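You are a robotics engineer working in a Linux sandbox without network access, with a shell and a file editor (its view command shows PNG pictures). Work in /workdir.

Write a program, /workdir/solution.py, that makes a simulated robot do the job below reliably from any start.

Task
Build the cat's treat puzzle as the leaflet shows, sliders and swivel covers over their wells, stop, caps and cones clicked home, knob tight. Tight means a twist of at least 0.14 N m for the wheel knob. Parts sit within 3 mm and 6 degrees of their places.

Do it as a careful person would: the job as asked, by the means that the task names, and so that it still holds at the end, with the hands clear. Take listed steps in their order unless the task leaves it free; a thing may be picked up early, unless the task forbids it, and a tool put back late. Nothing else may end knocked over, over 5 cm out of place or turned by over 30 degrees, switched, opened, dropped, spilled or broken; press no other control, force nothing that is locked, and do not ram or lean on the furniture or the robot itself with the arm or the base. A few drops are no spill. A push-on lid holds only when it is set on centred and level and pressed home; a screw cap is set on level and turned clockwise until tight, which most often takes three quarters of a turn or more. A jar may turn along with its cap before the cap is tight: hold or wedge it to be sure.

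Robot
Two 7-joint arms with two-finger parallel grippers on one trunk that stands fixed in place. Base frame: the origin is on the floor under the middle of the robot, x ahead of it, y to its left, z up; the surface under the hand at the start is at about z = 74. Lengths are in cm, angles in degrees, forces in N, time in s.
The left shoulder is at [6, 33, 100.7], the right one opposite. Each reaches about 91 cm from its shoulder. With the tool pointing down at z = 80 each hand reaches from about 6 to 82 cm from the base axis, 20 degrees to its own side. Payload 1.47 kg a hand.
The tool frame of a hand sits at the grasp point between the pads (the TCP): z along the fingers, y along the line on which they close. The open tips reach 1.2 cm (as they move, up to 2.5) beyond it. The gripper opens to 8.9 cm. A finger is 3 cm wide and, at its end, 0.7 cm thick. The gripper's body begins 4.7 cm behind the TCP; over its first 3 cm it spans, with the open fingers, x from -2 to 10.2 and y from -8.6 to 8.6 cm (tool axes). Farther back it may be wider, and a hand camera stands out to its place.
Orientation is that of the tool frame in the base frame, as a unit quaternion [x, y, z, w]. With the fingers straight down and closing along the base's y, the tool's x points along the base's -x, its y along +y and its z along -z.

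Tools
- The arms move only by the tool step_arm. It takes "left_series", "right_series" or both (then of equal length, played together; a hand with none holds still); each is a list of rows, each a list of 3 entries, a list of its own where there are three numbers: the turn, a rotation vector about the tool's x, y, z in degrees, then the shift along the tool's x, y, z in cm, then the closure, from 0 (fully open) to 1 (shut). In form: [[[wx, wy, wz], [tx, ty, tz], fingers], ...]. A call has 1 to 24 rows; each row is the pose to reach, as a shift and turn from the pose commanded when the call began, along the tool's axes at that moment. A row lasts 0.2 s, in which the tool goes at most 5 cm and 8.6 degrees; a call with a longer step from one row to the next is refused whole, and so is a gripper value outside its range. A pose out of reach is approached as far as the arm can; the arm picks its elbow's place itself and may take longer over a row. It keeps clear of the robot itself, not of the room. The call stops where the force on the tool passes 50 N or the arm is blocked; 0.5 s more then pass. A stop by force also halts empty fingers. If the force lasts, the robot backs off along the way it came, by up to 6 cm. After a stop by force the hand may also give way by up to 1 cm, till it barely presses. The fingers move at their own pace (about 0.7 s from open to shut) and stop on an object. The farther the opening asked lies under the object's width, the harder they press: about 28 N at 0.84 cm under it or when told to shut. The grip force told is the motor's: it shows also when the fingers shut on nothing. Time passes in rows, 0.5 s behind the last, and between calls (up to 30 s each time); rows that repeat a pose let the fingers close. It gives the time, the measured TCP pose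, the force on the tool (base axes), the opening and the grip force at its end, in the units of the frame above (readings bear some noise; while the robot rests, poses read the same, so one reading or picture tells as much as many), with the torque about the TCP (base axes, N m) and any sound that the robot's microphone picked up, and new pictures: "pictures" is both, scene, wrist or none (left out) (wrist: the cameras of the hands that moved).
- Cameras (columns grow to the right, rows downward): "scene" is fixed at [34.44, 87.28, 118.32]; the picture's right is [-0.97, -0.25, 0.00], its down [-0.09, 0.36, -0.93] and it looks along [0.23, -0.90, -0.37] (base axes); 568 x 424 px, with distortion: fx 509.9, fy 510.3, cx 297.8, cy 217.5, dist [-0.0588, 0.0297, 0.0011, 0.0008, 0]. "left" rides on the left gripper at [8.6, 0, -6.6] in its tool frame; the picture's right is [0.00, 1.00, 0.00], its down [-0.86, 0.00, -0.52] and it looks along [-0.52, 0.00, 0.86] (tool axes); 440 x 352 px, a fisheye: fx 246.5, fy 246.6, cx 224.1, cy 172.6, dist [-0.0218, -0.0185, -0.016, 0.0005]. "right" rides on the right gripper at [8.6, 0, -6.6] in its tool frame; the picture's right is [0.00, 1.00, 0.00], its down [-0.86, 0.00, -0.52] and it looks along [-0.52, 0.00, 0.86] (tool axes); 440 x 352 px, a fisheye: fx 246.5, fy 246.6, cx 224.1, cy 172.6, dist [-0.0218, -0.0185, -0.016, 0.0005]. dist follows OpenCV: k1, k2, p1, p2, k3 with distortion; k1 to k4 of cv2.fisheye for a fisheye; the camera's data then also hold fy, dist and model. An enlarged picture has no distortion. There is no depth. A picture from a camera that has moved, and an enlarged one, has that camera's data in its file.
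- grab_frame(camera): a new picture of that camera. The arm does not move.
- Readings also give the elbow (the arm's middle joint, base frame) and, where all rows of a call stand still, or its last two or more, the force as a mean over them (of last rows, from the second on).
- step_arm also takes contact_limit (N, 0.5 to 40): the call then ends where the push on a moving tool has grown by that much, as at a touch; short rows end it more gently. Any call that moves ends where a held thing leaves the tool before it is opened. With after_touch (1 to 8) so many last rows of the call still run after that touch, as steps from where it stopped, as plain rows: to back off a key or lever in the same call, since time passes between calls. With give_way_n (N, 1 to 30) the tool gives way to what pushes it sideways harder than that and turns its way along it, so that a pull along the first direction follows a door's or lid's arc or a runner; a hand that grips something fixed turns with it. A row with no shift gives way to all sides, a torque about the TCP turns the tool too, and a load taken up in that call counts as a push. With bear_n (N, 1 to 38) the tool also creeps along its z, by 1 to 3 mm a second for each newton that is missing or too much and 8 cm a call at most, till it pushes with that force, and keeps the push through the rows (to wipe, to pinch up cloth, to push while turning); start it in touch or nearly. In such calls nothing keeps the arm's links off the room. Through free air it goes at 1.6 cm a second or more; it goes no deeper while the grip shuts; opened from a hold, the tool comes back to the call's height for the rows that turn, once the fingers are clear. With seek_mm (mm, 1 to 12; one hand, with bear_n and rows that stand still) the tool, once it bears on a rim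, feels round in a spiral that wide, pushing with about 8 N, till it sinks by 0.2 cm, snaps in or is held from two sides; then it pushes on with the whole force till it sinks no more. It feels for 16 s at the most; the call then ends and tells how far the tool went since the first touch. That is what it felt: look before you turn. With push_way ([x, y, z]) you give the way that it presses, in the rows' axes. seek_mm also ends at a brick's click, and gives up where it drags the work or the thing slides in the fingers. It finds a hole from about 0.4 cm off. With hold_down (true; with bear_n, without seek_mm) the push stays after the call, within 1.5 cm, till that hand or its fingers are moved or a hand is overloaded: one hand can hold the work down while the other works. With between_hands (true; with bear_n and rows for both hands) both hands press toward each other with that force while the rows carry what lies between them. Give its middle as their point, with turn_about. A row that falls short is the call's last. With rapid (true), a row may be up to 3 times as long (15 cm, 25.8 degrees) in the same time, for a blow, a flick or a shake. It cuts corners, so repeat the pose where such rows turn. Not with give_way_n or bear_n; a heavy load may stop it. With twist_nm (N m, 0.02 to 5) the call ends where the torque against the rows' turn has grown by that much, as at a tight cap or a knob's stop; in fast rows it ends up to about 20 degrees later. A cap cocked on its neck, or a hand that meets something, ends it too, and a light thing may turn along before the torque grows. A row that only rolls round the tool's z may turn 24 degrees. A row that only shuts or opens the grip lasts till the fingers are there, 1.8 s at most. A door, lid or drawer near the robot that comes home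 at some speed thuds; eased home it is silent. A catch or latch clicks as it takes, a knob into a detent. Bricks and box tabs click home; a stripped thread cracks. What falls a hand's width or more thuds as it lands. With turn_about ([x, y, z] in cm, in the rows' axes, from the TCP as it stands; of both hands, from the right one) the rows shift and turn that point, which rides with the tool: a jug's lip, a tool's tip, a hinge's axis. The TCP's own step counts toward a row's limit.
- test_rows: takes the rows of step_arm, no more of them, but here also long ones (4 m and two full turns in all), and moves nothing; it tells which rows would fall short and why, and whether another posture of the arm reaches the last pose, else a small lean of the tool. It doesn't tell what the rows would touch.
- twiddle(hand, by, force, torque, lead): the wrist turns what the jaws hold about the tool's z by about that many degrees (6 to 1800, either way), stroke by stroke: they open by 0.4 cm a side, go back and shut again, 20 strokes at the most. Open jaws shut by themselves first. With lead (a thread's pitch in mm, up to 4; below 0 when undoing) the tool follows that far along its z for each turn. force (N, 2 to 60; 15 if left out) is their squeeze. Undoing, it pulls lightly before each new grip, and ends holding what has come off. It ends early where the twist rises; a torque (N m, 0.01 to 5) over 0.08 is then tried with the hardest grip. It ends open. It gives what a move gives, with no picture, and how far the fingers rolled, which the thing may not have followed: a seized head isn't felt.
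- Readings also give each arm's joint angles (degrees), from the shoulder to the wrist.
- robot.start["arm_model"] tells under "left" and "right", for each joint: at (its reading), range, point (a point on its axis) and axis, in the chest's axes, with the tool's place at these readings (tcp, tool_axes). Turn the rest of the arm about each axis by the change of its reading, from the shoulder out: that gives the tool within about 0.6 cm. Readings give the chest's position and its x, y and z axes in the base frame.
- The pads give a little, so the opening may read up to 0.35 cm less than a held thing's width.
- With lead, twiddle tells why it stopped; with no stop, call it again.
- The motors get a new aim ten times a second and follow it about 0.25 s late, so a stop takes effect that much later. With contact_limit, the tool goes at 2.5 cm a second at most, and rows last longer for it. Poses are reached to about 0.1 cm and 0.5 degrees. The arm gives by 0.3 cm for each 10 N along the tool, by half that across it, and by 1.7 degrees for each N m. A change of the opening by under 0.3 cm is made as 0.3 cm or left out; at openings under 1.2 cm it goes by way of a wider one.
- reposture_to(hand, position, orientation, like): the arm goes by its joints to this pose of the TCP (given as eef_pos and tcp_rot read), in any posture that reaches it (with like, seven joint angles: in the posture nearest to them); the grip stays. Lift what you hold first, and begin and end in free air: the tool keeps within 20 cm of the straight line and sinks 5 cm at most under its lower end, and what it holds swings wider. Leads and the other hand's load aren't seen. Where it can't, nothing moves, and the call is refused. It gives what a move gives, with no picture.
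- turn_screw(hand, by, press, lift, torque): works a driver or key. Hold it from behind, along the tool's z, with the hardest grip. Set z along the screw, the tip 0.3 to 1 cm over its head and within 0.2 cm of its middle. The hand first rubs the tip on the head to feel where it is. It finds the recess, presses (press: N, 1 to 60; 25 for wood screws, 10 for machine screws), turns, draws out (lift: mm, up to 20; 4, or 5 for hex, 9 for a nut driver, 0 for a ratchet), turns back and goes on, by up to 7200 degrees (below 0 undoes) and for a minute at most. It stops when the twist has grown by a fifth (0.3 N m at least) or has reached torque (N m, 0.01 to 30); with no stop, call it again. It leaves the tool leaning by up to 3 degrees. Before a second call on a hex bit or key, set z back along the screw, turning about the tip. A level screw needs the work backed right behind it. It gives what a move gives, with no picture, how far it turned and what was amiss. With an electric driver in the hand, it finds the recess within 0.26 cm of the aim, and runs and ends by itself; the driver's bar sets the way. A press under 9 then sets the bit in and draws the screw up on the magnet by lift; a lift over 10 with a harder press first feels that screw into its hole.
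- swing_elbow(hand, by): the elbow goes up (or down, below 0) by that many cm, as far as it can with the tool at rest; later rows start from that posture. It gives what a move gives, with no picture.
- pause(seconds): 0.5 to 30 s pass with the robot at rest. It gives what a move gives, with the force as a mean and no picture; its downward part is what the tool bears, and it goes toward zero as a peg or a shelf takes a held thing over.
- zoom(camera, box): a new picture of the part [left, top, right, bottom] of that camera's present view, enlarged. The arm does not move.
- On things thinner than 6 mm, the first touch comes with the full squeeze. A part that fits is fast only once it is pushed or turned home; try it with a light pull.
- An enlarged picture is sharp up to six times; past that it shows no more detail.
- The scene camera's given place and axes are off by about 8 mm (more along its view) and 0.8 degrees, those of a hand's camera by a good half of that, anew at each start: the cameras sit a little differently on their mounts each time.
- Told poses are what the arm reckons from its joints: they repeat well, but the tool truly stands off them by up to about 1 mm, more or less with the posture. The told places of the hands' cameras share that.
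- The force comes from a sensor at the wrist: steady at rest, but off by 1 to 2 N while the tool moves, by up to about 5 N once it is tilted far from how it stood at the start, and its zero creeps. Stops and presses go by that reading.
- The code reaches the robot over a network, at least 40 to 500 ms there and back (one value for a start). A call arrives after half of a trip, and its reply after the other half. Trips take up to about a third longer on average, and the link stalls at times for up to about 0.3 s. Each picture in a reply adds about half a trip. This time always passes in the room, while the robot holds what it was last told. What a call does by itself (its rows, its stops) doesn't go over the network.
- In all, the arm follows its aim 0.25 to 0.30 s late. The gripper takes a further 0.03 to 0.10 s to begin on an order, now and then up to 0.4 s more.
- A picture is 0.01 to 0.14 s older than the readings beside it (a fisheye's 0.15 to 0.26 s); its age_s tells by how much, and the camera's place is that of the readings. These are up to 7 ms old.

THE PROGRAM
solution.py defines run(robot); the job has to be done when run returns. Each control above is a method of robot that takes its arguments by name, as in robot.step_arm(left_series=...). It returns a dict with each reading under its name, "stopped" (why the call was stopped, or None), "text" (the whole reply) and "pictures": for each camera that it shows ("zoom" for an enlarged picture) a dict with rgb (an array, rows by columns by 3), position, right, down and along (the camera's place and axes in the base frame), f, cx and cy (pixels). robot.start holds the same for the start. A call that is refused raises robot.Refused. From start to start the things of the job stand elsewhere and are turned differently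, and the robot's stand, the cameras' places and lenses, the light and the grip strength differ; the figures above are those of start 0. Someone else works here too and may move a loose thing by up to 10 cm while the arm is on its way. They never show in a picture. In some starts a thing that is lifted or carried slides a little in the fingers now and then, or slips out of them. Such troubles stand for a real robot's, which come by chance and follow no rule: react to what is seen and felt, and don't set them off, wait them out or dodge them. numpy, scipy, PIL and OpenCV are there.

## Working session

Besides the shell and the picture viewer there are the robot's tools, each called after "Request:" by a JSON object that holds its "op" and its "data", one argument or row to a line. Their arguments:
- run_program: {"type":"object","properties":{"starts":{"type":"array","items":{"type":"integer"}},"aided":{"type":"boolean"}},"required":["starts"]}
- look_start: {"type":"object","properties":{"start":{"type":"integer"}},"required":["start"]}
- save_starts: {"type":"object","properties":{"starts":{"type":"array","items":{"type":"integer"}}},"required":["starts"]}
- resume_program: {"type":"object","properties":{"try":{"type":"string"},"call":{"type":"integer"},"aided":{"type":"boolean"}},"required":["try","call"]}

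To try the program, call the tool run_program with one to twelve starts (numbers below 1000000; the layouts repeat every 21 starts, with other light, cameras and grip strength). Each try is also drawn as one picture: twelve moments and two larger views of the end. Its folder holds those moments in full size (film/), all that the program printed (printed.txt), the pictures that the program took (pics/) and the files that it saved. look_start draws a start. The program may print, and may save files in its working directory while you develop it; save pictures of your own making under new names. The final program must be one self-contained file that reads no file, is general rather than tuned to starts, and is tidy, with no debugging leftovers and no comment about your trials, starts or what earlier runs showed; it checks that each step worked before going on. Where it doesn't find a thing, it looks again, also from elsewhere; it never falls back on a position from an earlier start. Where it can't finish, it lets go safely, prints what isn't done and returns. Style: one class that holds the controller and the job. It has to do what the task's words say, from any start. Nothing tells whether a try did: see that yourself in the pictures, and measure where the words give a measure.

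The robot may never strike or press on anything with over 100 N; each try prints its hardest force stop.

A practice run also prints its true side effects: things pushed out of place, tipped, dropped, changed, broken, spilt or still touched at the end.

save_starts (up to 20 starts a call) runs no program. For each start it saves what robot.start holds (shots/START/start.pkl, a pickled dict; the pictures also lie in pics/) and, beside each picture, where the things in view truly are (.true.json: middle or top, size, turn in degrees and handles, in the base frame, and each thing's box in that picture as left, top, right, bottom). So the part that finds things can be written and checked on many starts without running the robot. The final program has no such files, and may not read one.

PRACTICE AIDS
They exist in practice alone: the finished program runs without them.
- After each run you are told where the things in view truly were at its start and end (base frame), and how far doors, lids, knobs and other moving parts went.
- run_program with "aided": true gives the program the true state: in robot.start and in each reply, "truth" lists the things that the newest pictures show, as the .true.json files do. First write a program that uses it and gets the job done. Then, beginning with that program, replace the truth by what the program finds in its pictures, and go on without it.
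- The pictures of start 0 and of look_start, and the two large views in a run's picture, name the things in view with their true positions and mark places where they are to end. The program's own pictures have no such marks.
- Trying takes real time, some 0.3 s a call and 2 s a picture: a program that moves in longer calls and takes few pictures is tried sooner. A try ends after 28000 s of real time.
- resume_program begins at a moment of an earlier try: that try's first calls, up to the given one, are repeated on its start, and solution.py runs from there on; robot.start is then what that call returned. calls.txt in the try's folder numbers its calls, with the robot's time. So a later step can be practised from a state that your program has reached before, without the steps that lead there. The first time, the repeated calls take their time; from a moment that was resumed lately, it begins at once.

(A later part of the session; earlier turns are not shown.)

```bash
cd /workdir; wc dev/core.py dev/find.py dev/plan.py dev/job.py; cat dev/build.sh; cat dev/core.py
```

```text
  489  3022 22976 dev/core.py
  275  2015 15806 dev/find.py
  143  1052  7522 dev/plan.py
  914  5775 50899 dev/job.py
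 1821 11864 97203 total
#!/bin/sh
# build.sh run-file
cd /workdir; cat dev/core.py dev/find.py dev/plan.py dev/job.py "$@" > solution.py
python3 -c "import ast;ast.parse(open('/workdir/solution.py').read())"
"""Builds the cat's treat puzzle with two arms and their hand cameras.

Lengths are in cm, angles in degrees, poses are 4 x 4 matrices in the base frame.
"""
from contextlib import suppress
from functools import lru_cache
from itertools import dropwhile, product, takewhile
from types import SimpleNamespace as Record

import cv2
import numpy as np
from numpy.linalg import inv, norm
from scipy import fft
from scipy.optimize import least_squares
from scipy.spatial import ConvexHull
from scipy.spatial.transform import Rotation

HANDS = ("left", "right")
SIDE = {"left": 1, "right": -1}
TABLE_Z = 74.0
FULL_GAP = 8.88
UP = np.array([0.0, 0.0, 1.0])
GIVE = np.array([0.018, 0.018, 0.04])  # how far the arm gives for each newton
THREAD_PITCH = 0.15
TIGHT = 0.25  # N m, with a margin over the 0.14 that the knob needs


# ---------------------------------------------------------------- poses

def rot(axis, degrees):
    return Rotation.from_euler(axis, degrees, degrees=True).as_matrix()


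def rigid(point=(0, 0, 0), turn=None):
    pose = np.eye(4)
    pose[:3, 3] = point
    if turn is not None:
        pose[:3, :3] = turn
    return pose


def flat(x, y, z, yaw=0.0):
    return rigid((x, y, z), rot("z", yaw))


def raised(pose, height):
    return rigid(UP * height) @ pose


def swung(pose, point, degrees):
    """The pose turned about the upright line through a point."""
    return flat(*point, degrees) @ rigid(-point) @ pose


def tilt_of(pose):
    return np.degrees(np.arccos(np.clip(pose[2, 2], -1, 1)))


def is_upright(pose):
    return tilt_of(pose) < 38


def spin_of(pose):
    """The turn about its own axis that a part had before it was tipped about a level x axis."""
    return azimuth(pose[2, [1, 0]])


def apply(pose, points):
    return np.asarray(points, float) @ pose[:3, :3].T + pose[:3, 3]


def nudged(pose, step, axes=np.eye(3)):
    """The pose shifted (cm) and turned (radians) about its own origin, along the given axes."""
    turn = Rotation.from_rotvec(axes @ step[3:]).as_matrix()
    return rigid(pose[:3, 3] + axes @ step[:3], turn @ pose[:3, :3])


def difference(pose, origin, axes=np.eye(3)):
    """The step by which `origin` has to be nudged to become `pose`."""
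    turn = Rotation.from_matrix(pose[:3, :3] @ origin[:3, :3].T).as_rotvec()
    return np.r_[(pose[:3, 3] - origin[:3, 3]) @ axes, turn @ axes]


def wrap(degrees, period=360.0):
    return (degrees + period / 2) % period - period / 2


def azimuth(vector):
    return np.degrees(np.arctan2(vector[1], vector[0]))


def angle_between(a, b):
    return np.degrees(Rotation.from_matrix(a[:3, :3].T @ b[:3, :3]).magnitude())


def hand_turn(heading, pitch):
    """Tool axes with the camera on the side of `heading` and the fingers pitched toward that side."""
    return rot("z", heading) @ np.diag([1.0, -1.0, -1.0]) @ rot("y", pitch)


def heading_of(tool):
    return azimuth(tool[:3, 1]) + 90


def pitch_of(tool):
    return np.degrees(np.arcsin(tool[2, 0]))


# ---------------------------------------------------------------- shapes

def circle(x, y, z, radius, count=32):
    angles = (np.arange(count) + 0.5) * 2 * np.pi / count
    return np.stack([x + radius * np.cos(angles), y + radius * np.sin(angles), np.full(count, z)], -1)


def lathe(x, y, profile, count=32):
    return np.vstack([circle(x, y, z, radius, count) for radius, z in profile])


def rounded(radius, foot, top, fillet):
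    """Profile of a cylinder with a rounded top edge."""
    arc = np.radians([0, 30, 60, 90])
    return [(radius, foot)] + list(zip(radius - fillet * (1 - np.cos(arc)), top - fillet * (1 - np.sin(arc))))


def box(xs, ys, zs):
    return np.array(list(product(xs, ys, zs)), float)


def rounded_box(half_x, half_y, foot, top, corner, fillet):
    return np.vstack([lathe(sx * (half_x - corner), sy * (half_y - corner), rounded(corner, foot, top, fillet), 16)
                      for sx, sy in product((-1, 1), repeat=2)])


def make_shape(solids, rims=(), step=0.2):
    """A union of convex solids and rims of holes (loop, normal), with sample points along all edges."""
    planes, edges = [], []
    for index, points in enumerate(solids):
        hull = ConvexHull(points)
        normals = hull.equations[:, :3]
        planes.append(np.unique(np.round(hull.equations, 6), axis=0))
        for face, (corners, neighbours) in enumerate(zip(hull.simplices, hull.neighbors)):
            for j, other in enumerate(neighbours):
                if other > face and normals[face] @ normals[other] < 1 - 1e-7:
                    edges.append((points[corners[j - 1]], points[corners[j - 2]], normals[face], normals[other], index))
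    for loop, normal in rims:
        edges += [(a, b, normal, normal, -1) for a, b in zip(loop, np.roll(loop, 1, 0))]
    start, end, left, right, owner = (np.array(column) for column in zip(*edges))
    length = norm(end - start, axis=1)
    count = np.maximum(1, np.round(length / step)).astype(int)
    edge = np.repeat(np.arange(len(edges)), count)
    along = np.concatenate([(np.arange(n) + 0.5) / n for n in count])[:, None]
    corners = np.vstack(solids)
    centre = (corners.min(0) + corners.max(0)) / 2
    return Record(
        solids=solids, planes=planes, corners=corners, centre=centre, radius=norm(corners - centre, axis=1).max(),
        balls=[(s.mean(0), norm(s - s.mean(0), axis=1).max()) for s in solids],
        points=start[edge] + (end - start)[edge] * along, tangents=((end - start) / length[:, None])[edge],
        left=left[edge], right=right[edge], owner=owner[edge], weight=(length / count / step)[edge].clip(0, 1),
        sharp=((left * right).sum(1) < 0.75)[edge] | (owner[edge] < 0))


def hidden(shape, eye, points, owner=None, grow=-0.02):
    """Which of the points the shape hides from the eye (all in the shape's frame)."""
    result = np.zeros(len(points), bool)
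    rays = points - eye
    rays = rays / norm(rays, axis=1, keepdims=True)
    for index, (planes, (middle, radius)) in enumerate(zip(shape.planes, shape.balls)):
        offset = middle - eye
        near = offset @ offset - (rays @ offset) ** 2 < (radius + 2 * abs(grow)) ** 2
        near &= ~result if owner is None else ~result & (owner != index)
        if not near.any():
            continue
        at_eye = planes[:, :3] @ eye + planes[:, 3] - grow
        at_point = points[near] @ planes[:, :3].T + planes[:, 3] - grow
        crossing = at_eye / np.where(at_eye == at_point, 1e-9, at_eye - at_point)
        enters = np.where((at_eye > 0) & (at_point <= 0), crossing, 0).max(1)
        leaves = np.where((at_eye <= 0) & (at_point > 0), crossing, 1).min(1)
        result[near] = (enters < leaves) & ~((at_eye > 0) & (at_point > 0)).any(1)
    return result


# ---------------------------------------------------------------- the kit, as the leaflet shows it

BOARD_HEIGHT = 2.2
BOARD_HALF = (15.0, 10.5)
TRACK_Y = -7.53
TRACK_HEIGHT = 0.94
BAY_X = 8.76
SLIDER_WELLS = [(-11.8 + 5.2 * i, TRACK_Y) for i in range(4)]
COVER_WELLS = [(-12.2 + 4.8 * i, 4.4) for i in range(3)]
PINS = [(x, 8.4) for x, _ in COVER_WELLS]
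RINGS = [(-11.8, -1.32), (-5.6, -1.32)]
PEGS = [(0.6 + 4.2 * i, -1.82) for i in range(4)]
POST = (7.8, 5.36)


def board_shape():
    solids = [box((-15, 15), (-10.5, 10.5), (-1.95, 0))]
    solids += [lathe(x, y, [(1.71, 0), (1.71, 0.49), (1.56, 0.64)]) for x, y in RINGS]
    solids += [lathe(x, y, [(0.4, 0), (0.4, 1.9), (0.3, 2.0)], 16) for x, y in PINS]
    solids += [lathe(x, y, [(0.455, 0), (0.455, 0.9), (0.355, 1.0)], 16) for x, y in PEGS]
    solids += [lathe(*POST, [(0.48, 0), (0.48, 2.7)], 16), lathe(*POST, [(0.375, 2.7), (0.375, 3.76)], 16)]
    for side in (-1, 1):
        lip, inner, outer = (TRACK_Y + side * half for half in (1.77, 2.27, 2.78))
        solids += [box((-14.6, 11.6), (inner, outer), (0, TRACK_HEIGHT)),
                   box((-14.13, 6.4), (lip, inner), (0.7, TRACK_HEIGHT))]
    solids += [box(xs, (TRACK_Y - 2.27, TRACK_Y + 2.27), (0, TRACK_HEIGHT)) for xs in ((-14.6, -14.13), (11.12, 11.6))]
    rims = [(circle(x, y, 0, 1.295), UP) for x, y in SLIDER_WELLS + COVER_WELLS]
    rims += [(circle(x, y, 0.64, 1.295), UP) for x, y in RINGS]
    return make_shape(solids, rims, step=0.3)


BOARD = board_shape()
SHAPES = {
    "slider": make_shape([rounded_box(2.0, 2.2, 0, 0.57, 0.3, 0.07), lathe(0, 0, rounded(0.8, 0.57, 2.58, 0.23))]),
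    "stop": make_shape([rounded_box(2.15, 2.2, 0, 0.98, 0.1, 0.07), rounded_box(1.3, 0.7, 0.98, 2.58, 0.16, 0.14)]),
    "cover": make_shape(
        [np.vstack([lathe(0, 0.2, rounded(1.9, 0, 0.67, 0.05)), lathe(0, 4.2, rounded(0.97, 0, 0.67, 0.05))]),
         lathe(0, 4.2, rounded(1.2, 0, 0.7, 0.05)), lathe(0, 0, rounded(0.7, 0.67, 2.39, 0.24))],
        [(circle(0, 4.2, 0.7, 0.445), UP)]),
    "cap": make_shape([lathe(0, 0, rounded(1.0, 0, 1.6, 0.17))]),
    "hat": make_shape([lathe(0, 0, rounded(2.1, 0, 2.8, 0.17))]),
    "cone": make_shape([lathe(0, 0, [(1.1, 0), (1.1, 1.8), (0.555, 3.77), (0.47, 3.92), (0.34, 3.98)])]),
    "wheel": make_shape([lathe(0, 0, [(4.1, 0), (4.1, 1.2)], 48), lathe(0, 0, [(1.3, 1.2), (1.3, 2.55)])],
                        [(circle(0, 0, 1.2, 3.8, 48), UP), (circle(0, 0, 2.55, 0.555), UP)]),
    "knob": make_shape([lathe(0, 0, rounded(1.5, 0, 1.8, 0.18))]),
}

COLOURS = {  # log(red / green) and log(blue / green), less those of the table
    "wood": (0, 0), "grey": (-0.23, 0.36), "red": (0.85, 0.25), "yellow": (0.01, -1.0), "green": (-0.85, -0.22),
    "blue": (-0.73, 0.92), "orange": (0.38, -0.4), "purple": (0.12, 1.0), "teal": (-1.0, 0.39)}


def grounded(shape, turn):
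    """The shape's pose when it is turned so, touches the ground and has its middle over the origin."""
    middle = turn @ shape.centre
    return rigid((-middle[0], -middle[1], -(shape.corners @ turn[2]).min()), turn)


def resting(shape, tilt, spin=0):
    """The shape's pose on the ground when it is spun about its axis and then tipped about x."""
    return grounded(shape, rot("x", tilt) @ rot("z", spin))


def make_kind(name, count, colour, patch, period, widths, floor, lies=False, wall=0.0, hole=0.0):
    """A kind of part.

    `patch` is the radius of its colour seen from above and `period` the turn that maps it onto itself (0: round).
    It is `widths` wide between the fingers (one: at any heading; two: across its y and its x), down to the height `floor`.
    A drum, which can lie on its side, is straight up to the height `wall`; `lies` tells that it may do so from the outset.
    Where a drum's ends look alike, the lower one has a hole of the radius `hole`.
    """
    form = name.split()[-1]
    shape = SHAPES[form]
    upright, lying = resting(shape, 0), resting(shape, 90)
    return Record(name=name, form=form, shape=shape, count=count, colour=colour, patch=patch, period=period,
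                  widths=widths, floor=floor, wall=wall, hole=hole, height=shape.corners[:, 2].max(),
                  pivot=(0, 4.2 if form == "cover" else 0, 0), bears=11 if period == 0 else 5,
                  usual=[upright] + lies * [lying], rests=[upright] + bool(wall) * [lying])


SLIDER_COLOURS = ("red", "yellow", "green", "blue")
KINDS = {kind.name: kind for kind in [
    *(make_kind(colour + " slider", 1, colour, 2.0, 180, (1.6,), 1.15) for colour in SLIDER_COLOURS),
    make_kind("stop", 1, "grey", 2.1, 180, (1.4, 2.6), 1.25),
    make_kind("cover", 3, "orange", 1.8, 360, (1.4,), 0.95),
    make_kind("cap", 3, "black", 1.0, 0, (2.0,), 0.3, wall=1.45, hole=0.42),
    make_kind("hat", 2, "purple", 2.0, 0, (4.2,), 1.2, wall=2.6, hole=1.75),
    make_kind("cone", 4, "teal", 1.3, 0, (2.2,), 0.4, wall=1.85, lies=True),
    make_kind("wheel", 1, "grey", 3.8, 0, (2.6,), 1.45),
    make_kind("knob", 1, "red", 1.4, 0, (3.0,), 0.3, wall=1.6, hole=0.4)]}


def make_step(name, place, seat, entry, rests_at=0.0):
    """A part goes to `place` on the board, where its foot ends at the height `seat`.

    It first meets the board at the height `entry`, and stays `rests_at` over its seat until it is pressed or screwed home.
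    """
    return Record(kind=KINDS[name], pose=flat(*place, seat), entry=entry, rests_at=rests_at)


STEPS = [
    *(make_step(colour + " slider", well, 0, TRACK_HEIGHT) for colour, well in zip(SLIDER_COLOURS, SLIDER_WELLS)),
    make_step("stop", (BAY_X, TRACK_Y), 0, TRACK_HEIGHT, 0.2),
    *(make_step("cover", (x, y - 4.2), 0, 2.0) for x, y in PINS),
    *(make_step("cap", pin, 0.78, 2.0, 0.25) for pin in PINS),
    *(make_step("hat", ring, 0, 0.64) for ring in RINGS),
    *(make_step("cone", peg, 0, 1.0, 0.25) for peg in PEGS),
    make_step("wheel", POST, 0, 3.76),
    make_step("knob", POST, 2.7, 3.76, 0.92)]


def is_in_place(step, pose):
    """Whether a pose on the board is well within what is allowed; parts that slide or swivel can be set more closely."""
    allowed = 0.2 if step.kind.form in ("slider", "cover") else 0.3
    turn = wrap(azimuth(pose[:3, 0]), step.kind.period) if step.kind.period else 0
    return norm((pose - step.pose)[:2, 3]) < allowed and abs(turn) < 3.5


# ---------------------------------------------------------------- the hand

CAMERA = np.array([8.6, 0.0, -6.6])


def tip_depth(gap):
    """How far the finger tips reach beyond the TCP; they swing on links."""
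    return np.sqrt(5.5 ** 2 - (gap / 2 - 0.9) ** 2) - 3.0


@lru_cache(maxsize=None)
def hand_shape(gap):
    """Fingers, links and palm as the hand's camera sees them; the first six solids are the finger ends."""
    tip, half = tip_depth(gap), max(gap / 2, 0.005)
    ends, rest = [], [box((-3.8, 3.8), (-5.5, 5.5), (-9, -5.6))]
    for side in (-1, 1):
        pad, blade, rib = (side * (half + depth) for depth in (0.22, 0.73, 1.37))
        ends += [box((-1.46, 1.46), (side * half, pad), (tip - 3.4, tip - 0.06)),
                 box((-1.5, 1.5), (pad, blade), (tip - 3.4, tip)),
                 box((-0.9, 0.9), (blade, rib), (tip - 3.4, tip - 1.17))]
        rest.append(np.vstack([box((-1.5, 1.5), (side * half, side * (half + 1.9)), (tip - 3.2,)),
                               box((-1.7, 1.7), (side * half, side * (half + 3.6)), (tip - 5.6,)),
                               box((-1.9, 1.9), (side * 1.0, side * 5.5), (-7.0,))]))
    return make_shape(ends + rest, step=0.15)


# ---------------------------------------------------------------- pictures

def make_view(picture, tool, gap, mount):
    """A picture with its camera's pose; `mount` corrects the told pose, in the tool's frame."""
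    axes = np.stack([picture["right"], picture["down"], picture["along"]], 1)
    rgb = cv2.GaussianBlur(picture["rgb"].astype(np.float32) / 255, (0, 0), 0.7)
    view = Record(
        rgb=rgb, lab=cv2.cvtColor(rgb, cv2.COLOR_RGB2Lab), size=np.array(rgb.shape[1::-1]),
        focal=np.array([picture["f"], picture.get("fy", picture["f"])]), middle=np.array([picture["cx"], picture["cy"]]),
        fisheye=picture.get("dist"), told=rigid(picture["position"], Rotation.from_matrix(axes).as_matrix()),
        tool=tool, hand=hand_shape(round(gap, 1)))
    view.grain = max(0.25, float(np.median(norm(np.diff(view.lab, axis=1), axis=2))))
    return remounted(view, mount)


def remounted(view, mount):
    return Record(**{**vars(view), "camera": view.tool @ mount @ inv(view.tool) @ view.told})


def project(view, points):
    local = apply(inv(view.camera), points)
    if view.fisheye is None:
        return view.middle + view.focal * local[..., :2] / np.maximum(local[..., 2:], 1e-3)
    across = np.maximum(norm(local[..., :2], axis=-1), 1e-9)
    angle = np.minimum(np.arctan2(across, local[..., 2]), 1.3)
    bent = angle * (1 + sum(k * angle ** (2 * i + 2) for i, k in enumerate(view.fisheye[:4])))
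    return view.middle + view.focal * local[..., :2] * (bent / across)[..., None]


def in_picture(view, pixels, border=4):
    inside = ((pixels > border) & (pixels < view.size - 1 - border)).all(-1)
    if view.fisheye is not None:
        angles = (pixels - view.middle) / view.focal
        inside &= (norm(angles, axis=-1) < 0.92) & (angles[..., 1] < 0.52)
    return inside


def sample(image, pixels):
    pixels = pixels.astype(np.float32)
    return cv2.remap(image, pixels[..., 0], pixels[..., 1], cv2.INTER_LINEAR, borderMode=cv2.BORDER_REPLICATE)


def blocked(view, points, blockers=(), grow=0.06):
    """Which points are out of the picture or behind the hand or another (shape, pose)."""
    result = ~in_picture(view, project(view, points))
    for shape, pose in [(view.hand, view.tool), *blockers]:
        back, open_ = inv(pose), np.flatnonzero(~result)
        result[open_] = hidden(shape, apply(back, view.camera[:3, 3]), apply(back, points[open_]), grow=grow)
    return result


def visible_edges(view, shape, pose, blockers=()):
    """Indices of the shape's edge samples that the view shows as an outline or a crease."""
    eye = apply(inv(pose), view.camera[:3, 3])
    left, right = (((eye - shape.points) * normals).sum(1) > 0 for normals in (shape.left, shape.right))
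    index = np.flatnonzero((left ^ right) | (left & right & shape.sharp))
    index = index[in_picture(view, project(view, apply(pose, shape.points[index])))]
    index = index[~hidden(shape, eye, shape.points[index], shape.owner[index])]
    if shape is view.hand:
        return index[(shape.owner[index] < 6) & (shape.points[index, 2] > shape.corners[:, 2].max() - 2.2)]
    return index[~blocked(view, apply(pose, shape.points[index]), blockers, grow=0.02)]


def edge_pixels(view, shape, pose, index):
    """The samples' places in space and in the picture, and the edges' normals there."""
    points = apply(pose, shape.points[index])
    pixels = project(view, points)
    along = project(view, points + 0.01 * shape.tangents[index] @ pose[:3, :3].T) - pixels
    along /= norm(along, axis=1, keepdims=True) + 1e-12
    return points, pixels, along[:, ::-1] * [1, -1]


def pixels_per_cm(view, points):
    return view.focal[0] / np.median(norm(np.atleast_2d(points) - view.camera[:3, 3], axis=1))


LAB_WEIGHTS = np.float32([0.8, 1, 1])
FINE = (0.3, 0.2, 0.12, 0.08, 0.05, 0.05)
COARSE = (0.8, 0.6, 0.45) + FINE


def edge_profiles(view, pixels, normals, reach, pitch):
    """Edge strength along each normal, in units of the picture's grain."""
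    count = int(np.ceil(reach / pitch)) + 2
    offsets = np.arange(-count, count + 1) * pitch
    lines = pixels[:, None] + offsets[:, None] * normals[:, None]
    sideways = (normals[:, ::-1] * [1, -1])[:, None]
    colours = sum(sample(view.lab, lines + shift * sideways) for shift in (-1.5, 0, 1.5)) / 3
    return offsets[1:-1], norm((colours[:, 2:] - colours[:, :-2]) * LAB_WEIGHTS, axis=2) / (2 * pitch * view.grain)


def nearest_edges(view, pixels, normals, reach):
    """Offset and strength of the most likely edge along each normal."""
    pitch = 0.5 if reach < 8 else 1.0
    offsets, strength = edge_profiles(view, pixels, normals, reach, pitch)
    middle = strength[:, 1:-1]
    peaks = (middle >= strength[:, :-2]) & (middle > strength[:, 2:])
    best = np.where(peaks, np.sqrt(middle) * np.exp(-(offsets[1:-1] / reach) ** 2), 0).argmax(1)
    rows = np.arange(len(best))
    before, peak, after = (strength[rows, best + k] for k in range(3))
    fine = (0.5 * (before - after) / np.minimum(before - 2 * peak + after, -1e-6)).clip(-1, 1)
    return offsets[best + 1] + pitch * fine, np.where(peaks[rows, best], peak, 0)


def edge_equations(view, shape, pose, reach, axes=np.eye(3), blockers=()):
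    """Normal equations for the step that brings the shape's edges onto the view's, and how many of them were found."""
    index = visible_edges(view, shape, pose, blockers)
    if len(index) < 5:
        return np.zeros((6, 6)), np.zeros(6), 0.0, 0.0
    points, pixels, normals = edge_pixels(view, shape, pose, index)
    scale = pixels_per_cm(view, points)
    span = max(2.0, reach * scale)
    offsets, strength = nearest_edges(view, pixels, normals, span)
    slope = np.stack([((project(view, points + 1e-3 * axis) - pixels) * normals).sum(1) / 1e-3 for axis in axes.T], 1)
    jacobian = np.hstack([slope, np.cross((points - pose[:3, 3]) @ axes, slope)])
    spread = max(0.6, span / 3)
    weight = shape.weight[index] * ((strength - 1.5) / 4).clip(0, 1) / (1 + (offsets / spread) ** 2) ** 2 / (2 * spread) ** 2
    found = shape.weight[index] @ ((strength > 2.5) & (np.abs(offsets) < max(0.9, 0.035 * scale)))
    return jacobian.T @ (jacobian * weight[:, None]), jacobian.T @ (weight * offsets), found, shape.weight[index].sum()


def fit(views, shape, pose, sigma, reaches=FINE, axes=np.eye(3), blockers=(), prior=None):
    """Move a shape until its edges lie on the pictures' edges.

    `sigma` tells how far it may shift (cm) and turn (degrees) along `axes` from `prior`.
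    Gives the pose, the share of the edges that were found, how many samples were in view, and how firmly they hold it.
    """
    prior = pose if prior is None else prior
    stiffness = 1 / np.maximum(np.r_[sigma[:3], np.radians(sigma[3:])], 1e-6) ** 2
    for reach in reaches:
        matrix, vector, found, seen = map(sum, zip(*[edge_equations(v, shape, pose, reach, axes, blockers) for v in views]))
        step = np.linalg.solve(matrix + np.diag(stiffness), vector - stiffness * difference(pose, prior, axes))
        pose = nudged(pose, step, axes)
    return Record(pose=pose, share=found / max(seen, 1e-6), seen=seen, firmness=matrix)


def edge_field(lab, grain):
    """Each pixel's edge direction as a complex number (at twice the angle), of length 0 to 1 by its strength."""
    dx, dy = (cv2.Sobel(lab, -1, *order) * (LAB_WEIGHTS / 8) for order in ((1, 0), (0, 1)))
    field = (dx * dx - dy * dy).sum(2) + 2j * (dx * dy).sum(2)
    power = np.abs(field) + 1e-9
    return field / power * np.sqrt(power) / (np.sqrt(power) + 6 * grain)


def best_shift(view, shape, pose, reach, blockers=(), keep_height=True):
    """Slide a shape across the picture by up to `reach` cm to where its edges match best: (score, pose)."""
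    index = visible_edges(view, shape, pose, blockers)
    if len(index) < 5:
        return 0.0, pose
    points, pixels, normals = edge_pixels(view, shape, pose, index)
    if not hasattr(view, "field"):
        view.field = edge_field(view.lab, view.grain).astype(np.complex64)
    span = int(np.ceil(reach * pixels_per_cm(view, points)))
    field = np.pad(view.field, span)
    wanted = (normals[:, 0] - 1j * normals[:, 1]) ** 2 * shape.weight[index]
    scores = sum(field[v:v + 2 * span + 1, u:u + 2 * span + 1] * np.complex64(w)
                 for (u, v), w in zip(np.round(pixels).astype(int), wanted)).real
    row, column = np.unravel_index(scores.argmax(), scores.shape)
    middle = points.mean(0)
    ways = np.eye(3)[:2] if keep_height else view.camera[:3, :2].T
    slope = (project(view, middle + 0.01 * ways) - project(view, middle)).T / 0.01
    shift = np.linalg.solve(slope, [column - span, row - span]) @ ways
    return scores[row, column] / shape.weight[index].sum(), rigid(shift) @ pose
```

```bash
cd /workdir; cat dev/find.py
```

```text
# ---------------------------------------------------------------- finding things on the table

CELL = 0.4
GRID = np.stack(np.meshgrid(np.arange(16, 108, CELL), np.arange(-72, 80, CELL), indexing="ij"), -1)


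def look_up(chart, points):
    """A chart's values under the points; a chart covers GRID, in cells of any size."""
    size = np.array(chart.shape[:2])
    index = (((np.asarray(points)[..., :2] - GRID[0, 0]) / CELL + 0.5) * size / GRID.shape[:2]).astype(int).clip(0, size - 1)
    return chart[index[..., 0], index[..., 1]]


def disc(radius, cell=CELL):
    reach = int(np.ceil(radius / cell))
    return (np.hypot(*np.mgrid[-reach:reach + 1, -reach:reach + 1]) * cell <= radius).astype(np.uint8)


def silhouette(view, shape, pose):
    mask = np.zeros(view.size[::-1], np.uint8)
    for solid in shape.solids:
        cv2.fillConvexPoly(mask, cv2.convexHull(project(view, apply(pose, solid)).clip(-4000, 4000).astype(np.int32)), 1)
    return mask


def from_above(view, image, z):
    """The picture laid on the level plane at height z, and how well each cell is seen (0 to 1)."""
    points = np.dstack([GRID, np.full(GRID.shape[:2], z)])
    pixels = project(view, points)
    hand = cv2.dilate(silhouette(view, view.hand, view.tool), np.ones((21, 21), np.uint8))
    rays = view.camera[:3, 3] - points
    steepness = rays[..., 2] / norm(rays, axis=2)
    return sample(image, pixels), in_picture(view, pixels) * (sample(hand, pixels) == 0) * (steepness > 0.55) * steepness ** 2


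def find_board(views):
    """The board's pose, from the place and turn at which its edges match the views best."""
    field = weight = 0
    for view in views:
        lab, seen = from_above(view, view.lab, TABLE_Z + BOARD_HEIGHT + 0.3)
        field, weight = field + seen * edge_field(lab, view.grain), weight + seen
    size = [fft.next_fast_len(n) for n in GRID.shape[:2]]
    spectrum = fft.fft2((field / (weight + 0.2)).astype(np.complex64), size)
    level = BOARD.sharp & (np.abs(BOARD.tangents[:, 2]) < 0.1) & (BOARD.points[:, 2] > -0.1) & (BOARD.points[:, 2] < 1)
    level &= (BOARD.left[:, 2] > 0.9) | (BOARD.right[:, 2] > 0.9)
    guesses = []
    for yaw in range(0, 360, 3):
        points, tangents = (v[level] @ rot("z", yaw).T for v in (BOARD.points, BOARD.tangents))
        template = np.zeros(size, np.complex64)
        np.add.at(template, tuple(np.round(points[:, :2] / CELL).astype(int).T), (tangents[:, 0] - 1j * tangents[:, 1]) ** 2)
        scores = fft.ifft2(spectrum * fft.fft2(template).conj()).real[:GRID.shape[0], :GRID.shape[1]]
        scores = cv2.GaussianBlur(scores, (0, 0), 1)
        guesses.append((scores.max(), *GRID[np.unravel_index(scores.argmax(), scores.shape)], yaw))
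    _, x, y, yaw = max(guesses)
    return flat(x, y, TABLE_Z + BOARD_HEIGHT, yaw)


def table_colour(views):
    shots = [from_above(view, view.rgb, TABLE_Z) for view in views]
    colours = np.vstack([rgb[seen > 0] for rgb, seen in shots])
    return np.median(colours[colours[:, 0] > 1.35 * colours[:, 2]], axis=0)


def tint(rgb, table):
    """log(red / green), log(blue / green) and log(green) of colours, less those of the table."""
    logs = np.log((rgb + 0.02) / (table + 0.02))
    return logs[..., [0, 2, 1]] - logs[..., [1]] * [1, 1, 0]


def colour_of(tints):
    """The index of the nearest of the named colours."""
    return np.stack([norm(tints[..., :2] - colour, axis=-1) for colour in COLOURS.values()]).argmin(0)


def has_colour(own, ground, name):
    """Whether a tint is the named colour; glare and shade may have changed its strength, but not its hue."""
    seen, wanted = (complex(*np.subtract(colour, COLOURS["grey"])) for colour in (own[:2], COLOURS.get(name, (0, 0))))
    if name in ("grey", "black"):
        return abs(seen) < 0.4 and (name == "grey" or own[2] < ground[2] - 0.3)
    return abs(seen / wanted) > 0.35 and abs(np.angle(seen / wanted, deg=True)) < 28


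def table_charts(views, z, dimmest=-0.9):
    """The cells that some view shows as bare wood, and those that some view shows as white."""
    bare, pale = np.zeros((2, *GRID.shape[:2]), np.uint8)
    for view in views:
        rgb, seen = from_above(view, view.rgb, z)
        tints = tint(rgb, view.table)
        labels, brightness = colour_of(tints), tints[..., 2]
        bare |= cv2.morphologyEx(np.uint8((labels == 0) & (brightness > dimmest) & (seen > 0)), cv2.MORPH_OPEN, disc(0.6))
        pale |= (labels == 1) & (brightness > -0.5) & (seen > 0)
    _, patches, sizes, _ = cv2.connectedComponentsWithStats(bare)
    return np.uint8(patches == 1 + sizes[1:, cv2.CC_STAT_AREA].argmax()), pale


def filled(bare):
    """A chart of the bare table with the holes closed that small things leave in it."""
    return cv2.morphologyEx(np.pad(bare, 20), cv2.MORPH_CLOSE, disc(6))[20:-20, 20:-20]


def stranger_heights(bare, pale, known):
    """Safe heights for what is neither table nor kit: small things, white leaflets that lean back, and tall things."""
    inside = np.maximum.accumulate(bare, 0) & np.maximum.accumulate(bare, 1)
    strange = cv2.morphologyEx(inside & (1 - bare) & (1 - known), cv2.MORPH_OPEN, disc(0.8))
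    _, patches, sizes, _ = cv2.connectedComponentsWithStats(strange)
    large = np.uint8(strange & (sizes[patches, cv2.CC_STAT_AREA] * CELL ** 2 > 40))
    large = cv2.morphologyEx(large, cv2.MORPH_CLOSE, disc(2))
    white = cv2.blur(np.float32(pale & large), (15, 15)) > 0.5 * cv2.blur(np.float32(large), (15, 15))
    depth = np.zeros(bare.shape)
    for row in range(1, len(depth)):
        depth[row] = (depth[row - 1] + CELL) * large[row]
    heights = np.maximum(np.where(white, np.minimum(2.7 * depth, 30), 25.0 * large), 4.5 * (strange & (1 - large)))
    return np.float32(heights).repeat(2, 0).repeat(2, 1)


def spots(views, kinds, z):
    """For each kind, the places where a patch of its colour and size stands out, the likeliest first."""
    shares, weight = dict.fromkeys([*COLOURS, "black"], 0), 0.02
    for view in views:
        rgb, seen = from_above(view, view.rgb, z + 1)
        tints = tint(rgb, view.table)
        labels, level = colour_of(tints), np.uint8((tints[..., 2] * 50 + 180).clip(0, 255))
        for index, name in enumerate(COLOURS):
            shares[name] += seen * (labels == index)
        shares["black"] += seen * (labels <= 1) * ((cv2.medianBlur(level, 15) - np.float32(level)) / 20 - 0.5).clip(0, 1)
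        weight += seen
    found = []
    for kind in kinds:
        inner, gap, outer = disc(kind.patch), disc(kind.shape.radius + 0.5), disc(kind.shape.radius + 2)
        inside, near, far = (cv2.filter2D(shares[kind.colour] / weight, -1, k.astype(float)) for k in (inner, gap, outer))
        contrast = cv2.GaussianBlur(inside / inner.sum() - 1.5 * (far - near) / (outer.sum() - gap.sum()), (0, 0), 1.5)
        peaks = (contrast == cv2.dilate(contrast, disc(kind.patch + 1))) & (contrast > 0.12)
        found.append(np.insert(GRID[peaks][np.argsort(-contrast[peaks])], 2, z + 1, axis=1))
    return found


def colour_match(view, kind, pose, blockers=()):
    """How well the part's outline holds one patch of the part's colour (0 to 1)."""
    inside = silhouette(view, kind.shape, pose)
    reach = 2 * int(0.8 * pixels_per_cm(view, pose[:3, 3])) + 1
    near = cv2.dilate(inside, np.ones((reach, reach), np.uint8))
    for shape, where in [(view.hand, view.tool), *blockers]:
        near &= 1 - silhouette(view, shape, where)
    tints, whole, inside = tint(view.rgb[near > 0], view.table), inside.sum(), inside[near > 0] > 0
    if min(inside.sum(), (~inside).sum()) < 10 or inside.sum() < 0.3 * whole:
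        return 0.0
    own, ground = np.median(tints[inside], axis=0), np.median(tints[~inside], axis=0)
    if not has_colour(own, ground, kind.colour):
        return 0.0
    scale = [1, 1, 1 if kind.colour == "black" else 0.2]
    patch = norm((tints - own) * scale, axis=1) < norm((tints - ground) * scale, axis=1)
    return (patch & inside).sum() / (patch | inside).sum()


def refit(view, shape, pose, sigma, turns, axes=np.eye(3), blockers=(), enough=0.88):
    """Fit a shape from where it is expected; if its edges are not all there, also from these turns and from shifted places."""
    best = fit([view], shape, pose, sigma, axes=axes, blockers=blockers)
    for turn in [] if best.share > enough else [(0, 0, 0), *turns]:
        start = nudged(pose, np.r_[0, 0, 0, np.radians(turn)], axes)
        _, start = best_shift(view, shape, start, 2.5 * max(sigma[:3]), blockers, keep_height=sigma[2] < 0.5 * sigma[0])
        result = fit([view], shape, start, sigma, axes=axes, blockers=blockers)
        best = result if result.share > best.share + 0.03 else best
    return best


def examine(view, kind, point, ground, rests, blockers=()):
    """The pose of a part that shows near a point and has one of the resting poses on the height `ground`, with a score from 0 to 1."""
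    eye, guesses = view.camera[:3, 3], []
    for rest in rests:
        x, y, _ = eye + (point - eye) * (ground + apply(rest, kind.shape.centre)[2] - eye[2]) / (point[2] - eye[2])
        for yaw in np.arange(0, max(kind.period, 1) if is_upright(rest) else 360, 12):
            guesses.append(best_shift(view, kind.shape, flat(x, y, ground, yaw) @ rest, 1.5, blockers))
    sigma = (0.4, 0.4, 0.08, 0.5, 0.5, 15)
    results = [fit([view], kind.shape, pose, sigma, (0.5, *FINE), blockers=blockers) for _, pose in sorted(guesses, key=lambda guess: -guess[0])[:4]]
    best = max(results, key=lambda result: result.share * (0.1 + colour_match(view, kind, result.pose, blockers)))
    best = refit(view, kind.shape, best.pose, sigma, [(0, 0, -6), (0, 0, 6)], blockers=blockers)
    score = np.sqrt(best.share * colour_match(view, kind, best.pose, blockers)) * (best.seen > 8)
    return Record(kind=kind, pose=best.pose, score=score, views=[])


def colour_patch(view, kind, point, alike):
    """The largest patch of a part's colour round a point, and the pixels in front of the things that are `alike` in colour."""
    free, unclear = 1 - silhouette(view, view.hand, view.tool), np.zeros(view.size[::-1], np.uint8)
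    for shape, pose in alike:
        unclear |= silhouette(view, shape, pose)
    margin = disc(0.15 * pixels_per_cm(view, point), 1)
    free, unclear = cv2.erode(free, margin), free & cv2.dilate(unclear, margin)
    near = cv2.circle(0 * free, np.int32(project(view, point)).tolist(), int((kind.shape.radius + 3) * pixels_per_cm(view, point)), 1, -1)
    tints = tint(view.rgb, view.table)
    if kind.colour == "black":
        own = (colour_of(tints) <= 1) & (tints[..., 2] < np.median(tints[near > 0, 2]) - 0.6)
    else:
        own = colour_of(tints) == list(COLOURS).index(kind.colour)
    _, patches, sizes, _ = cv2.connectedComponentsWithStats(cv2.medianBlur(near & free & own & ~unclear, 3))
    return np.uint8(patches == 1 + np.r_[sizes[1:, cv2.CC_STAT_AREA], 0].argmax()), unclear


def triangulate(views, pixels, near):
    return least_squares(lambda p: np.concatenate([p - near, *(project(view, p) - pixel for view, pixel in zip(views, pixels))]), near).x


def examine_tumbled(views, kind, point, alike, hints):
    """The pose of a part that lies any way round near a point, from its colour and edges in several views, with a score from 0 to 1."""
    shape, patches = kind.shape, [colour_patch(view, kind, point, alike) for view in views]
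    if min(patch.sum() for patch, _ in patches) > 30:
        point = triangulate(views, [np.argwhere(patch).mean(0)[::-1] for patch, _ in patches], point)
    elif not alike:
        return Record(kind=kind, pose=rigid(point), score=0.0)

    def overlap(pose, unknown):
        """How well the outline holds the patches; where colour tells nothing, it counts as `unknown`."""
        outlines = [silhouette(view, shape, pose) for view in views]
        return np.mean([(cv2.countNonZero(outline & patch) + unknown * cv2.countNonZero(outline & unclear)) / (1 + cv2.countNonZero(outline | patch))
                        for outline, (patch, unclear) in zip(outlines, patches)])

    def shifted(pose):
        scores, poses = zip(*[best_shift(view, shape, pose, 2.5) for view in views])
        pixels = [project(view, moved[:3, 3]) for view, moved in zip(views, poses)]
        pose = rigid(triangulate(views, pixels, pose[:3, 3]), pose[:3, :3])
        return np.mean(scores) * overlap(pose, 0.8), pose

    turns = [rot("ZXZ", (yaw, tilt, spin)) for tilt, spin in product(range(0, 91 if kind.hole else 136, 15), range(0, max(kind.period, 1), 20))
             for yaw in np.linspace(0, 360, 1 + int(22 * np.sin(np.radians(tilt))), endpoint=False)]
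    guesses = sorted((rigid(point - turn @ shape.points.mean(0), turn) for turn in turns), key=lambda pose: tilt_of(pose) / 2000 - overlap(pose, 0.8))
    guesses = hints + guesses[:10] + [pose for _, pose in sorted(map(shifted, guesses[:90]), key=lambda guess: -guess[0])[:14]]
    results = [fit(views, shape, pose, (0.6, 0.6, 0.6, 15, 15, 15), COARSE[2:]) for pose in guesses]
    score, pose = max(((np.sqrt(result.share * overlap(result.pose, result.share)), result.pose) for result in results), key=lambda entry: entry[0])
    return Record(kind=kind, pose=pose @ flat(0, 0, 0, 0 if kind.period else -spin_of(pose)), score=score)


def nearest_views(views, point):
    """The views that show a point, the nearest first."""
    showing = [view for view in views if not blocked(view, point[None], grow=0.3)[0]]
    return sorted(showing, key=lambda view: norm(view.camera[:3, 3] - point))


def shows_hole(view, kind, pose):
    """Whether the upper end of a standing drum is darker within the radius of its hole than round it."""
    radii = 0.7 * kind.hole, (kind.hole + kind.widths[0] / 2) / 2
    inner, outer = (sample(view.rgb, project(view, apply(pose, circle(0, 0, kind.height, radius)))[None])[0].sum(1) for radius in radii)
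    return np.median(inner / (outer + 0.01)) < 0.7


def sight_board(view, board, depths):
    """The board as one view shows it, when the camera may be off along its view by any of `depths`."""
    guesses = sorted((best_shift(view, BOARD, raised(board, depth), 2.0) for depth in depths), key=lambda guess: -guess[0])
    poses = [fit([view], BOARD, pose, (2, 2, 2, 0.2, 0.2, 3), (0.45, 0.3, 0.2)).pose for _, pose in guesses[:2]]
    return max((fit([view], BOARD, pose, (2, 2, 2, 3, 3, 3)) for pose in poses), key=lambda result: result.share)


def solve_mount(views, board, board_z):
    """The camera's true place on the tool, from views of the board: (mount, board's pose, number of views that agree)."""
    arm_play = np.diag(np.r_[[0.04] * 3, np.radians([0.1] * 3)] ** 2)
    mount, agreeing = np.eye(4), 0
    for depths in (np.arange(-2.4, 2.5, 0.6), (-0.4, 0, 0.4), (0,)):
        seen = [(view.tool, sight_board(remounted(view, mount), board, depths)) for view in views]
        seen = [(tool, result.pose, np.linalg.cholesky(inv(inv(result.firmness + np.eye(6)) + arm_play)).T)
                for tool, result in seen if result.share > 0.4 and result.seen > 300]
        if not seen:
            break

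        def unpack(x):
            return nudged(rigid(CAMERA), x[:6]) @ rigid(-CAMERA), nudged(board, np.r_[x[6:9], 0, 0, x[9]])

        def errors(x):
            change, pose = unpack(x)
            misses = [weight @ difference(tool @ change @ inv(tool) @ shown, pose) for tool, shown, weight in seen]
            return np.concatenate([*misses, x[:3] / 0.8, x[3:6] / 0.015, [(pose[2, 3] - board_z) / 0.02]])

        result = least_squares(errors, least_squares(errors, np.zeros(10), loss="soft_l1").x, loss="cauchy", f_scale=2)
        change, board = unpack(result.x)
        mount, agreeing = change @ mount, (norm(result.fun[:6 * len(seen)].reshape(-1, 6), axis=1) < 5).sum()
    return mount, board, agreeing
```

```bash
cd /workdir; cat dev/plan.py
```

```text
# ---------------------------------------------------------------- room and reach

FINE_CELL, FINE_SIZE = CELL / 2, 2 * np.array(GRID.shape[:2])
WRIST_BACK, WRIST_OFFSET, UPPER_ARM, FOREARM, ARM_LENGTH = 24.7, 7.6, 29.8, 35.1, 63.7
APPROACH_GAP, RELEASE_GAP = 1.4, 0.8


def paint(chart, shape, pose):
    """Raise a fine chart of heights to the tops of a shape's solids."""
    for solid in shape.solids:
        points = apply(pose, solid)
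        corners = ((points[:, :2] - GRID[0, 0] + CELL / 2) / FINE_CELL - 0.5)[:, ::-1]
        mask = cv2.fillConvexPoly(np.zeros(chart.shape, np.uint8), cv2.convexHull(np.int32(corners * 16)), 1, shift=4)
        chart[mask > 0] = chart[mask > 0].clip(points[:, 2].max(), None)
    return chart


def make_room(heights):
    """Charts of heights with margins for the fingers, for the hand's body and for the wrist."""
    coarse = cv2.dilate(heights, np.ones((2, 2), np.uint8))[1::2, 1::2]
    return Record(heights=heights, near=cv2.dilate(heights, disc(0.25, FINE_CELL)),
                  far=cv2.dilate(coarse, disc(1.3)), wide=cv2.dilate(coarse, disc(6)))


def surface(xs, ys, zs, step):
    """Points on the faces of a box."""
    axes = [np.linspace(low, high, 1 + int(np.ceil(abs(high - low) / step))) for low, high in (xs, ys, zs)]
    points = box(*axes)
    return points[((points == points.min(0)) | (points == points.max(0))).any(1)]


@lru_cache(maxsize=None)
def hand_points(gap):
    """Points on the fingers and points on the rest of the hand."""
    tip, half = tip_depth(gap), gap / 2
    fingers = np.vstack([surface((-1.5, 1.5), (half, half + 0.73), (tip - 2.4, tip), 0.6),
                         surface((-0.9, 0.9), (half + 1.0, half + 1.38), (tip - 2.4, tip - 1.17), 0.6),
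                         surface((-1.6, 1.6), (half, half + 2.0), (tip - 4.4, tip - 3.0), 0.8)])
    links = surface((-1.9, 1.9), (half + 0.5, half + 4.2), (-6.5, tip - 5.4), 1.7)
    body = [surface((-3.8, 3.8), (-5.5, 5.5), (-16, -5.2), 2.2), surface((6.5, 10.2), (-3, 3), (-11, -4.7), 2),
            surface((-6.3, -3.8), (-3, 3), (-13.5, -9.5), 2), links, links * [1, -1, 1]]
    return np.vstack([fingers, fingers * [1, -1, 1]]), np.vstack(body)


def wrist_of(tools, shoulder):
    """Where the arm's wrist joint lies: it is set off from the tool's axis toward the arm."""
    axis = tools[..., :3, 2]
    behind = tools[..., :3, 3] - WRIST_BACK * axis
    inward = (shoulder - behind) * [1, 1, 0]
    inward = inward - axis * (inward * axis).sum(-1, keepdims=True)
    return behind + WRIST_OFFSET * inward / (norm(inward, axis=-1, keepdims=True) + 1e-9)


def stretch_of(tool, shoulder):
    return norm(wrist_of(tool, shoulder) - shoulder)


def clearance(room, tool, gap, shoulder):
    """How far the hand could sink before it comes too near to anything."""
    fingers, body = (apply(tool, points) for points in hand_points(round(gap, 1)))
    wrist = wrist_of(tool, shoulder)
    return min((fingers[:, 2] - look_up(room.near, fingers)).min() - 0.08, (body[:, 2] - look_up(room.far, body)).min() - 0.7,
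               wrist[2] - look_up(room.wide, wrist) - 7)


def strain(tools, shoulder):
    """How awkward tool poses are for the arm; infinite where it does not get there."""
    wrist = wrist_of(tools, shoulder)
    reach = wrist - shoulder
    stretch = norm(reach, axis=-1)
    at_wrist = np.arccos(((stretch ** 2 + FOREARM ** 2 - UPPER_ARM ** 2) / (2 * stretch * FOREARM)).clip(-1, 1))
    forearm = np.degrees(np.arcsin(reach[..., 2] / stretch) - at_wrist) + 77
    out = tools[..., :3, 3] - shoulder
    bearing = np.arctan2(out[..., 1], out[..., 0])
    twist = np.abs(wrap(np.degrees(np.arctan2(tools[..., 1, 1], tools[..., 0, 1]) - bearing) + 90))
    lean = np.degrees(np.arccos(-tools[..., 2, 2].clip(-1, 1)))
    outward = tools[..., 0, 2] * np.cos(bearing) + tools[..., 1, 2] * np.sin(bearing)
    cost = (twist / 100) ** 2 + lean / 15 + (stretch - 59).clip(0) ** 2 / 8 + (30 - stretch).clip(0) / 5
    bend = forearm - np.degrees(np.arctan2(outward, -tools[..., 2, 2]))
    cost += ((28 - bend).clip(0) / 10) ** 2 + (bend - 85).clip(0) / 10 + np.sin(np.radians(lean)) - outward
    cost += (np.abs(wrist[..., 1]) - 50).clip(0) / 2
    return np.where((stretch < ARM_LENGTH) & (stretch > 20) & (twist < 140), cost, np.inf)


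def tip_pose(point, heading, pitch, gap, inset=0.375):
    """The tool's pose with the lowest edge of its finger tips at the point's height, and the tips over the point."""
    turn = hand_turn(heading, pitch)
    along = (inset - 1.5) * np.clip(pitch / 45, -1, 1)
    rise = (1.5 - abs(along)) * abs(np.sin(np.radians(pitch)))
    return rigid(point + UP * rise - turn @ [along, 0, tip_depth(gap)], turn)


def middle_of(part):
    return apply(part.pose, part.kind.shape.centre)


def settled(kind, pose):
    """The pose on a level ground, over the origin, in which a part would be put down with the same side up."""
    tilt = tilt_of(pose)
    if tilt < (38 if kind.wall else 75):
        return resting(kind.shape, 0)
    if kind.wall:
        return resting(kind.shape, 90 if tilt < 142 else 180)
    return resting(kind.shape, tilt, 90 * round(spin_of(pose) / 90))


def pad_overlap(kind, hold, width):
    """Over what length the pads bear on a drum's wall."""
    along = apply(inv(hold), np.linspace((0, 0, 0), (0, 0, kind.wall), 30))
    return kind.wall * np.mean((np.abs(along[:, 0]) < 1.5) & (np.abs(along[:, 2] - tip_depth(width) + 1.5) < 1.5))


def holds(kind, pose, end, cramped):
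    """Ways to hold a part that is to rest as in `end` afterwards; where it is `cramped`, also higher up.

    Each has the tool's pose in the part's frame, the width between the fingers, a cost, and the height
    from which the part has to fall at the end because the finger tips stand out under it.
    """
    rest, up = settled(kind, pose), end[2, :3]
    waist = apply(rest, UP * max(kind.wall, 0.6) / 2)
    if is_upright(rest):
        low, high = kind.floor, (kind.wall or kind.height) - 0.7
        ways = [(turn, kind.widths[turn // 90 % len(kind.widths)], waist[:2]) for turn in range(0, 360, 15 if len(kind.widths) == 1 else 90)]
    else:
        low, high = 0.2, waist[2] - 0.3
        ways = [(turn, np.ptp(apply(rest, kind.shape.corners)[:, 0]), (0, waist[1])) for turn in (90, 270)]
    result = []
    if rest[2, :3] @ up > 0.78:
        if kind.wall and abs(up[2]) < 0.5:
            ways += [(turn, kind.height, (0, 0)) for turn in (0, 180)]
        stances = [(pitch, 0) for pitch in range(0, 51, 10)] + list(product((0, 10), (-0.95, 0.95)))
        for (heading, width, place), (pitch, aside), height in product(ways, stances, np.linspace(low, high, 4 if cramped else 1)):
            tool = tip_pose(np.r_[place, height] + rot("z", heading)[:, 0] * aside, heading, pitch, width)
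            result.append(Record(tool=inv(rest) @ tool, width=width, cost=5 * abs(aside) + 2 * (height - low), fall=0))
        return result
    for (heading, width, place), pitch in product(ways, (-35, -30, 55, 60)):
        tool = inv(rest) @ tip_pose(np.r_[place, low], heading, pitch, width)
        spare = (apply(tool, box((-1.5, 1.5), (0,), (tip_depth(width),))) @ up).min() - (kind.shape.corners @ up).min() - 0.15
        tries = [Record(tool=rigid(-up * (spare + fall)) @ tool, width=width, cost=3 * fall, fall=fall) for fall in (0, 0.2, 0.4, 0.6)]
        result += [hold for hold in tries if tool[:3, 2] @ up < -0.4 and (not kind.wall or pad_overlap(kind, hold.tool, width) > 0.42)][:1]
    return result
```

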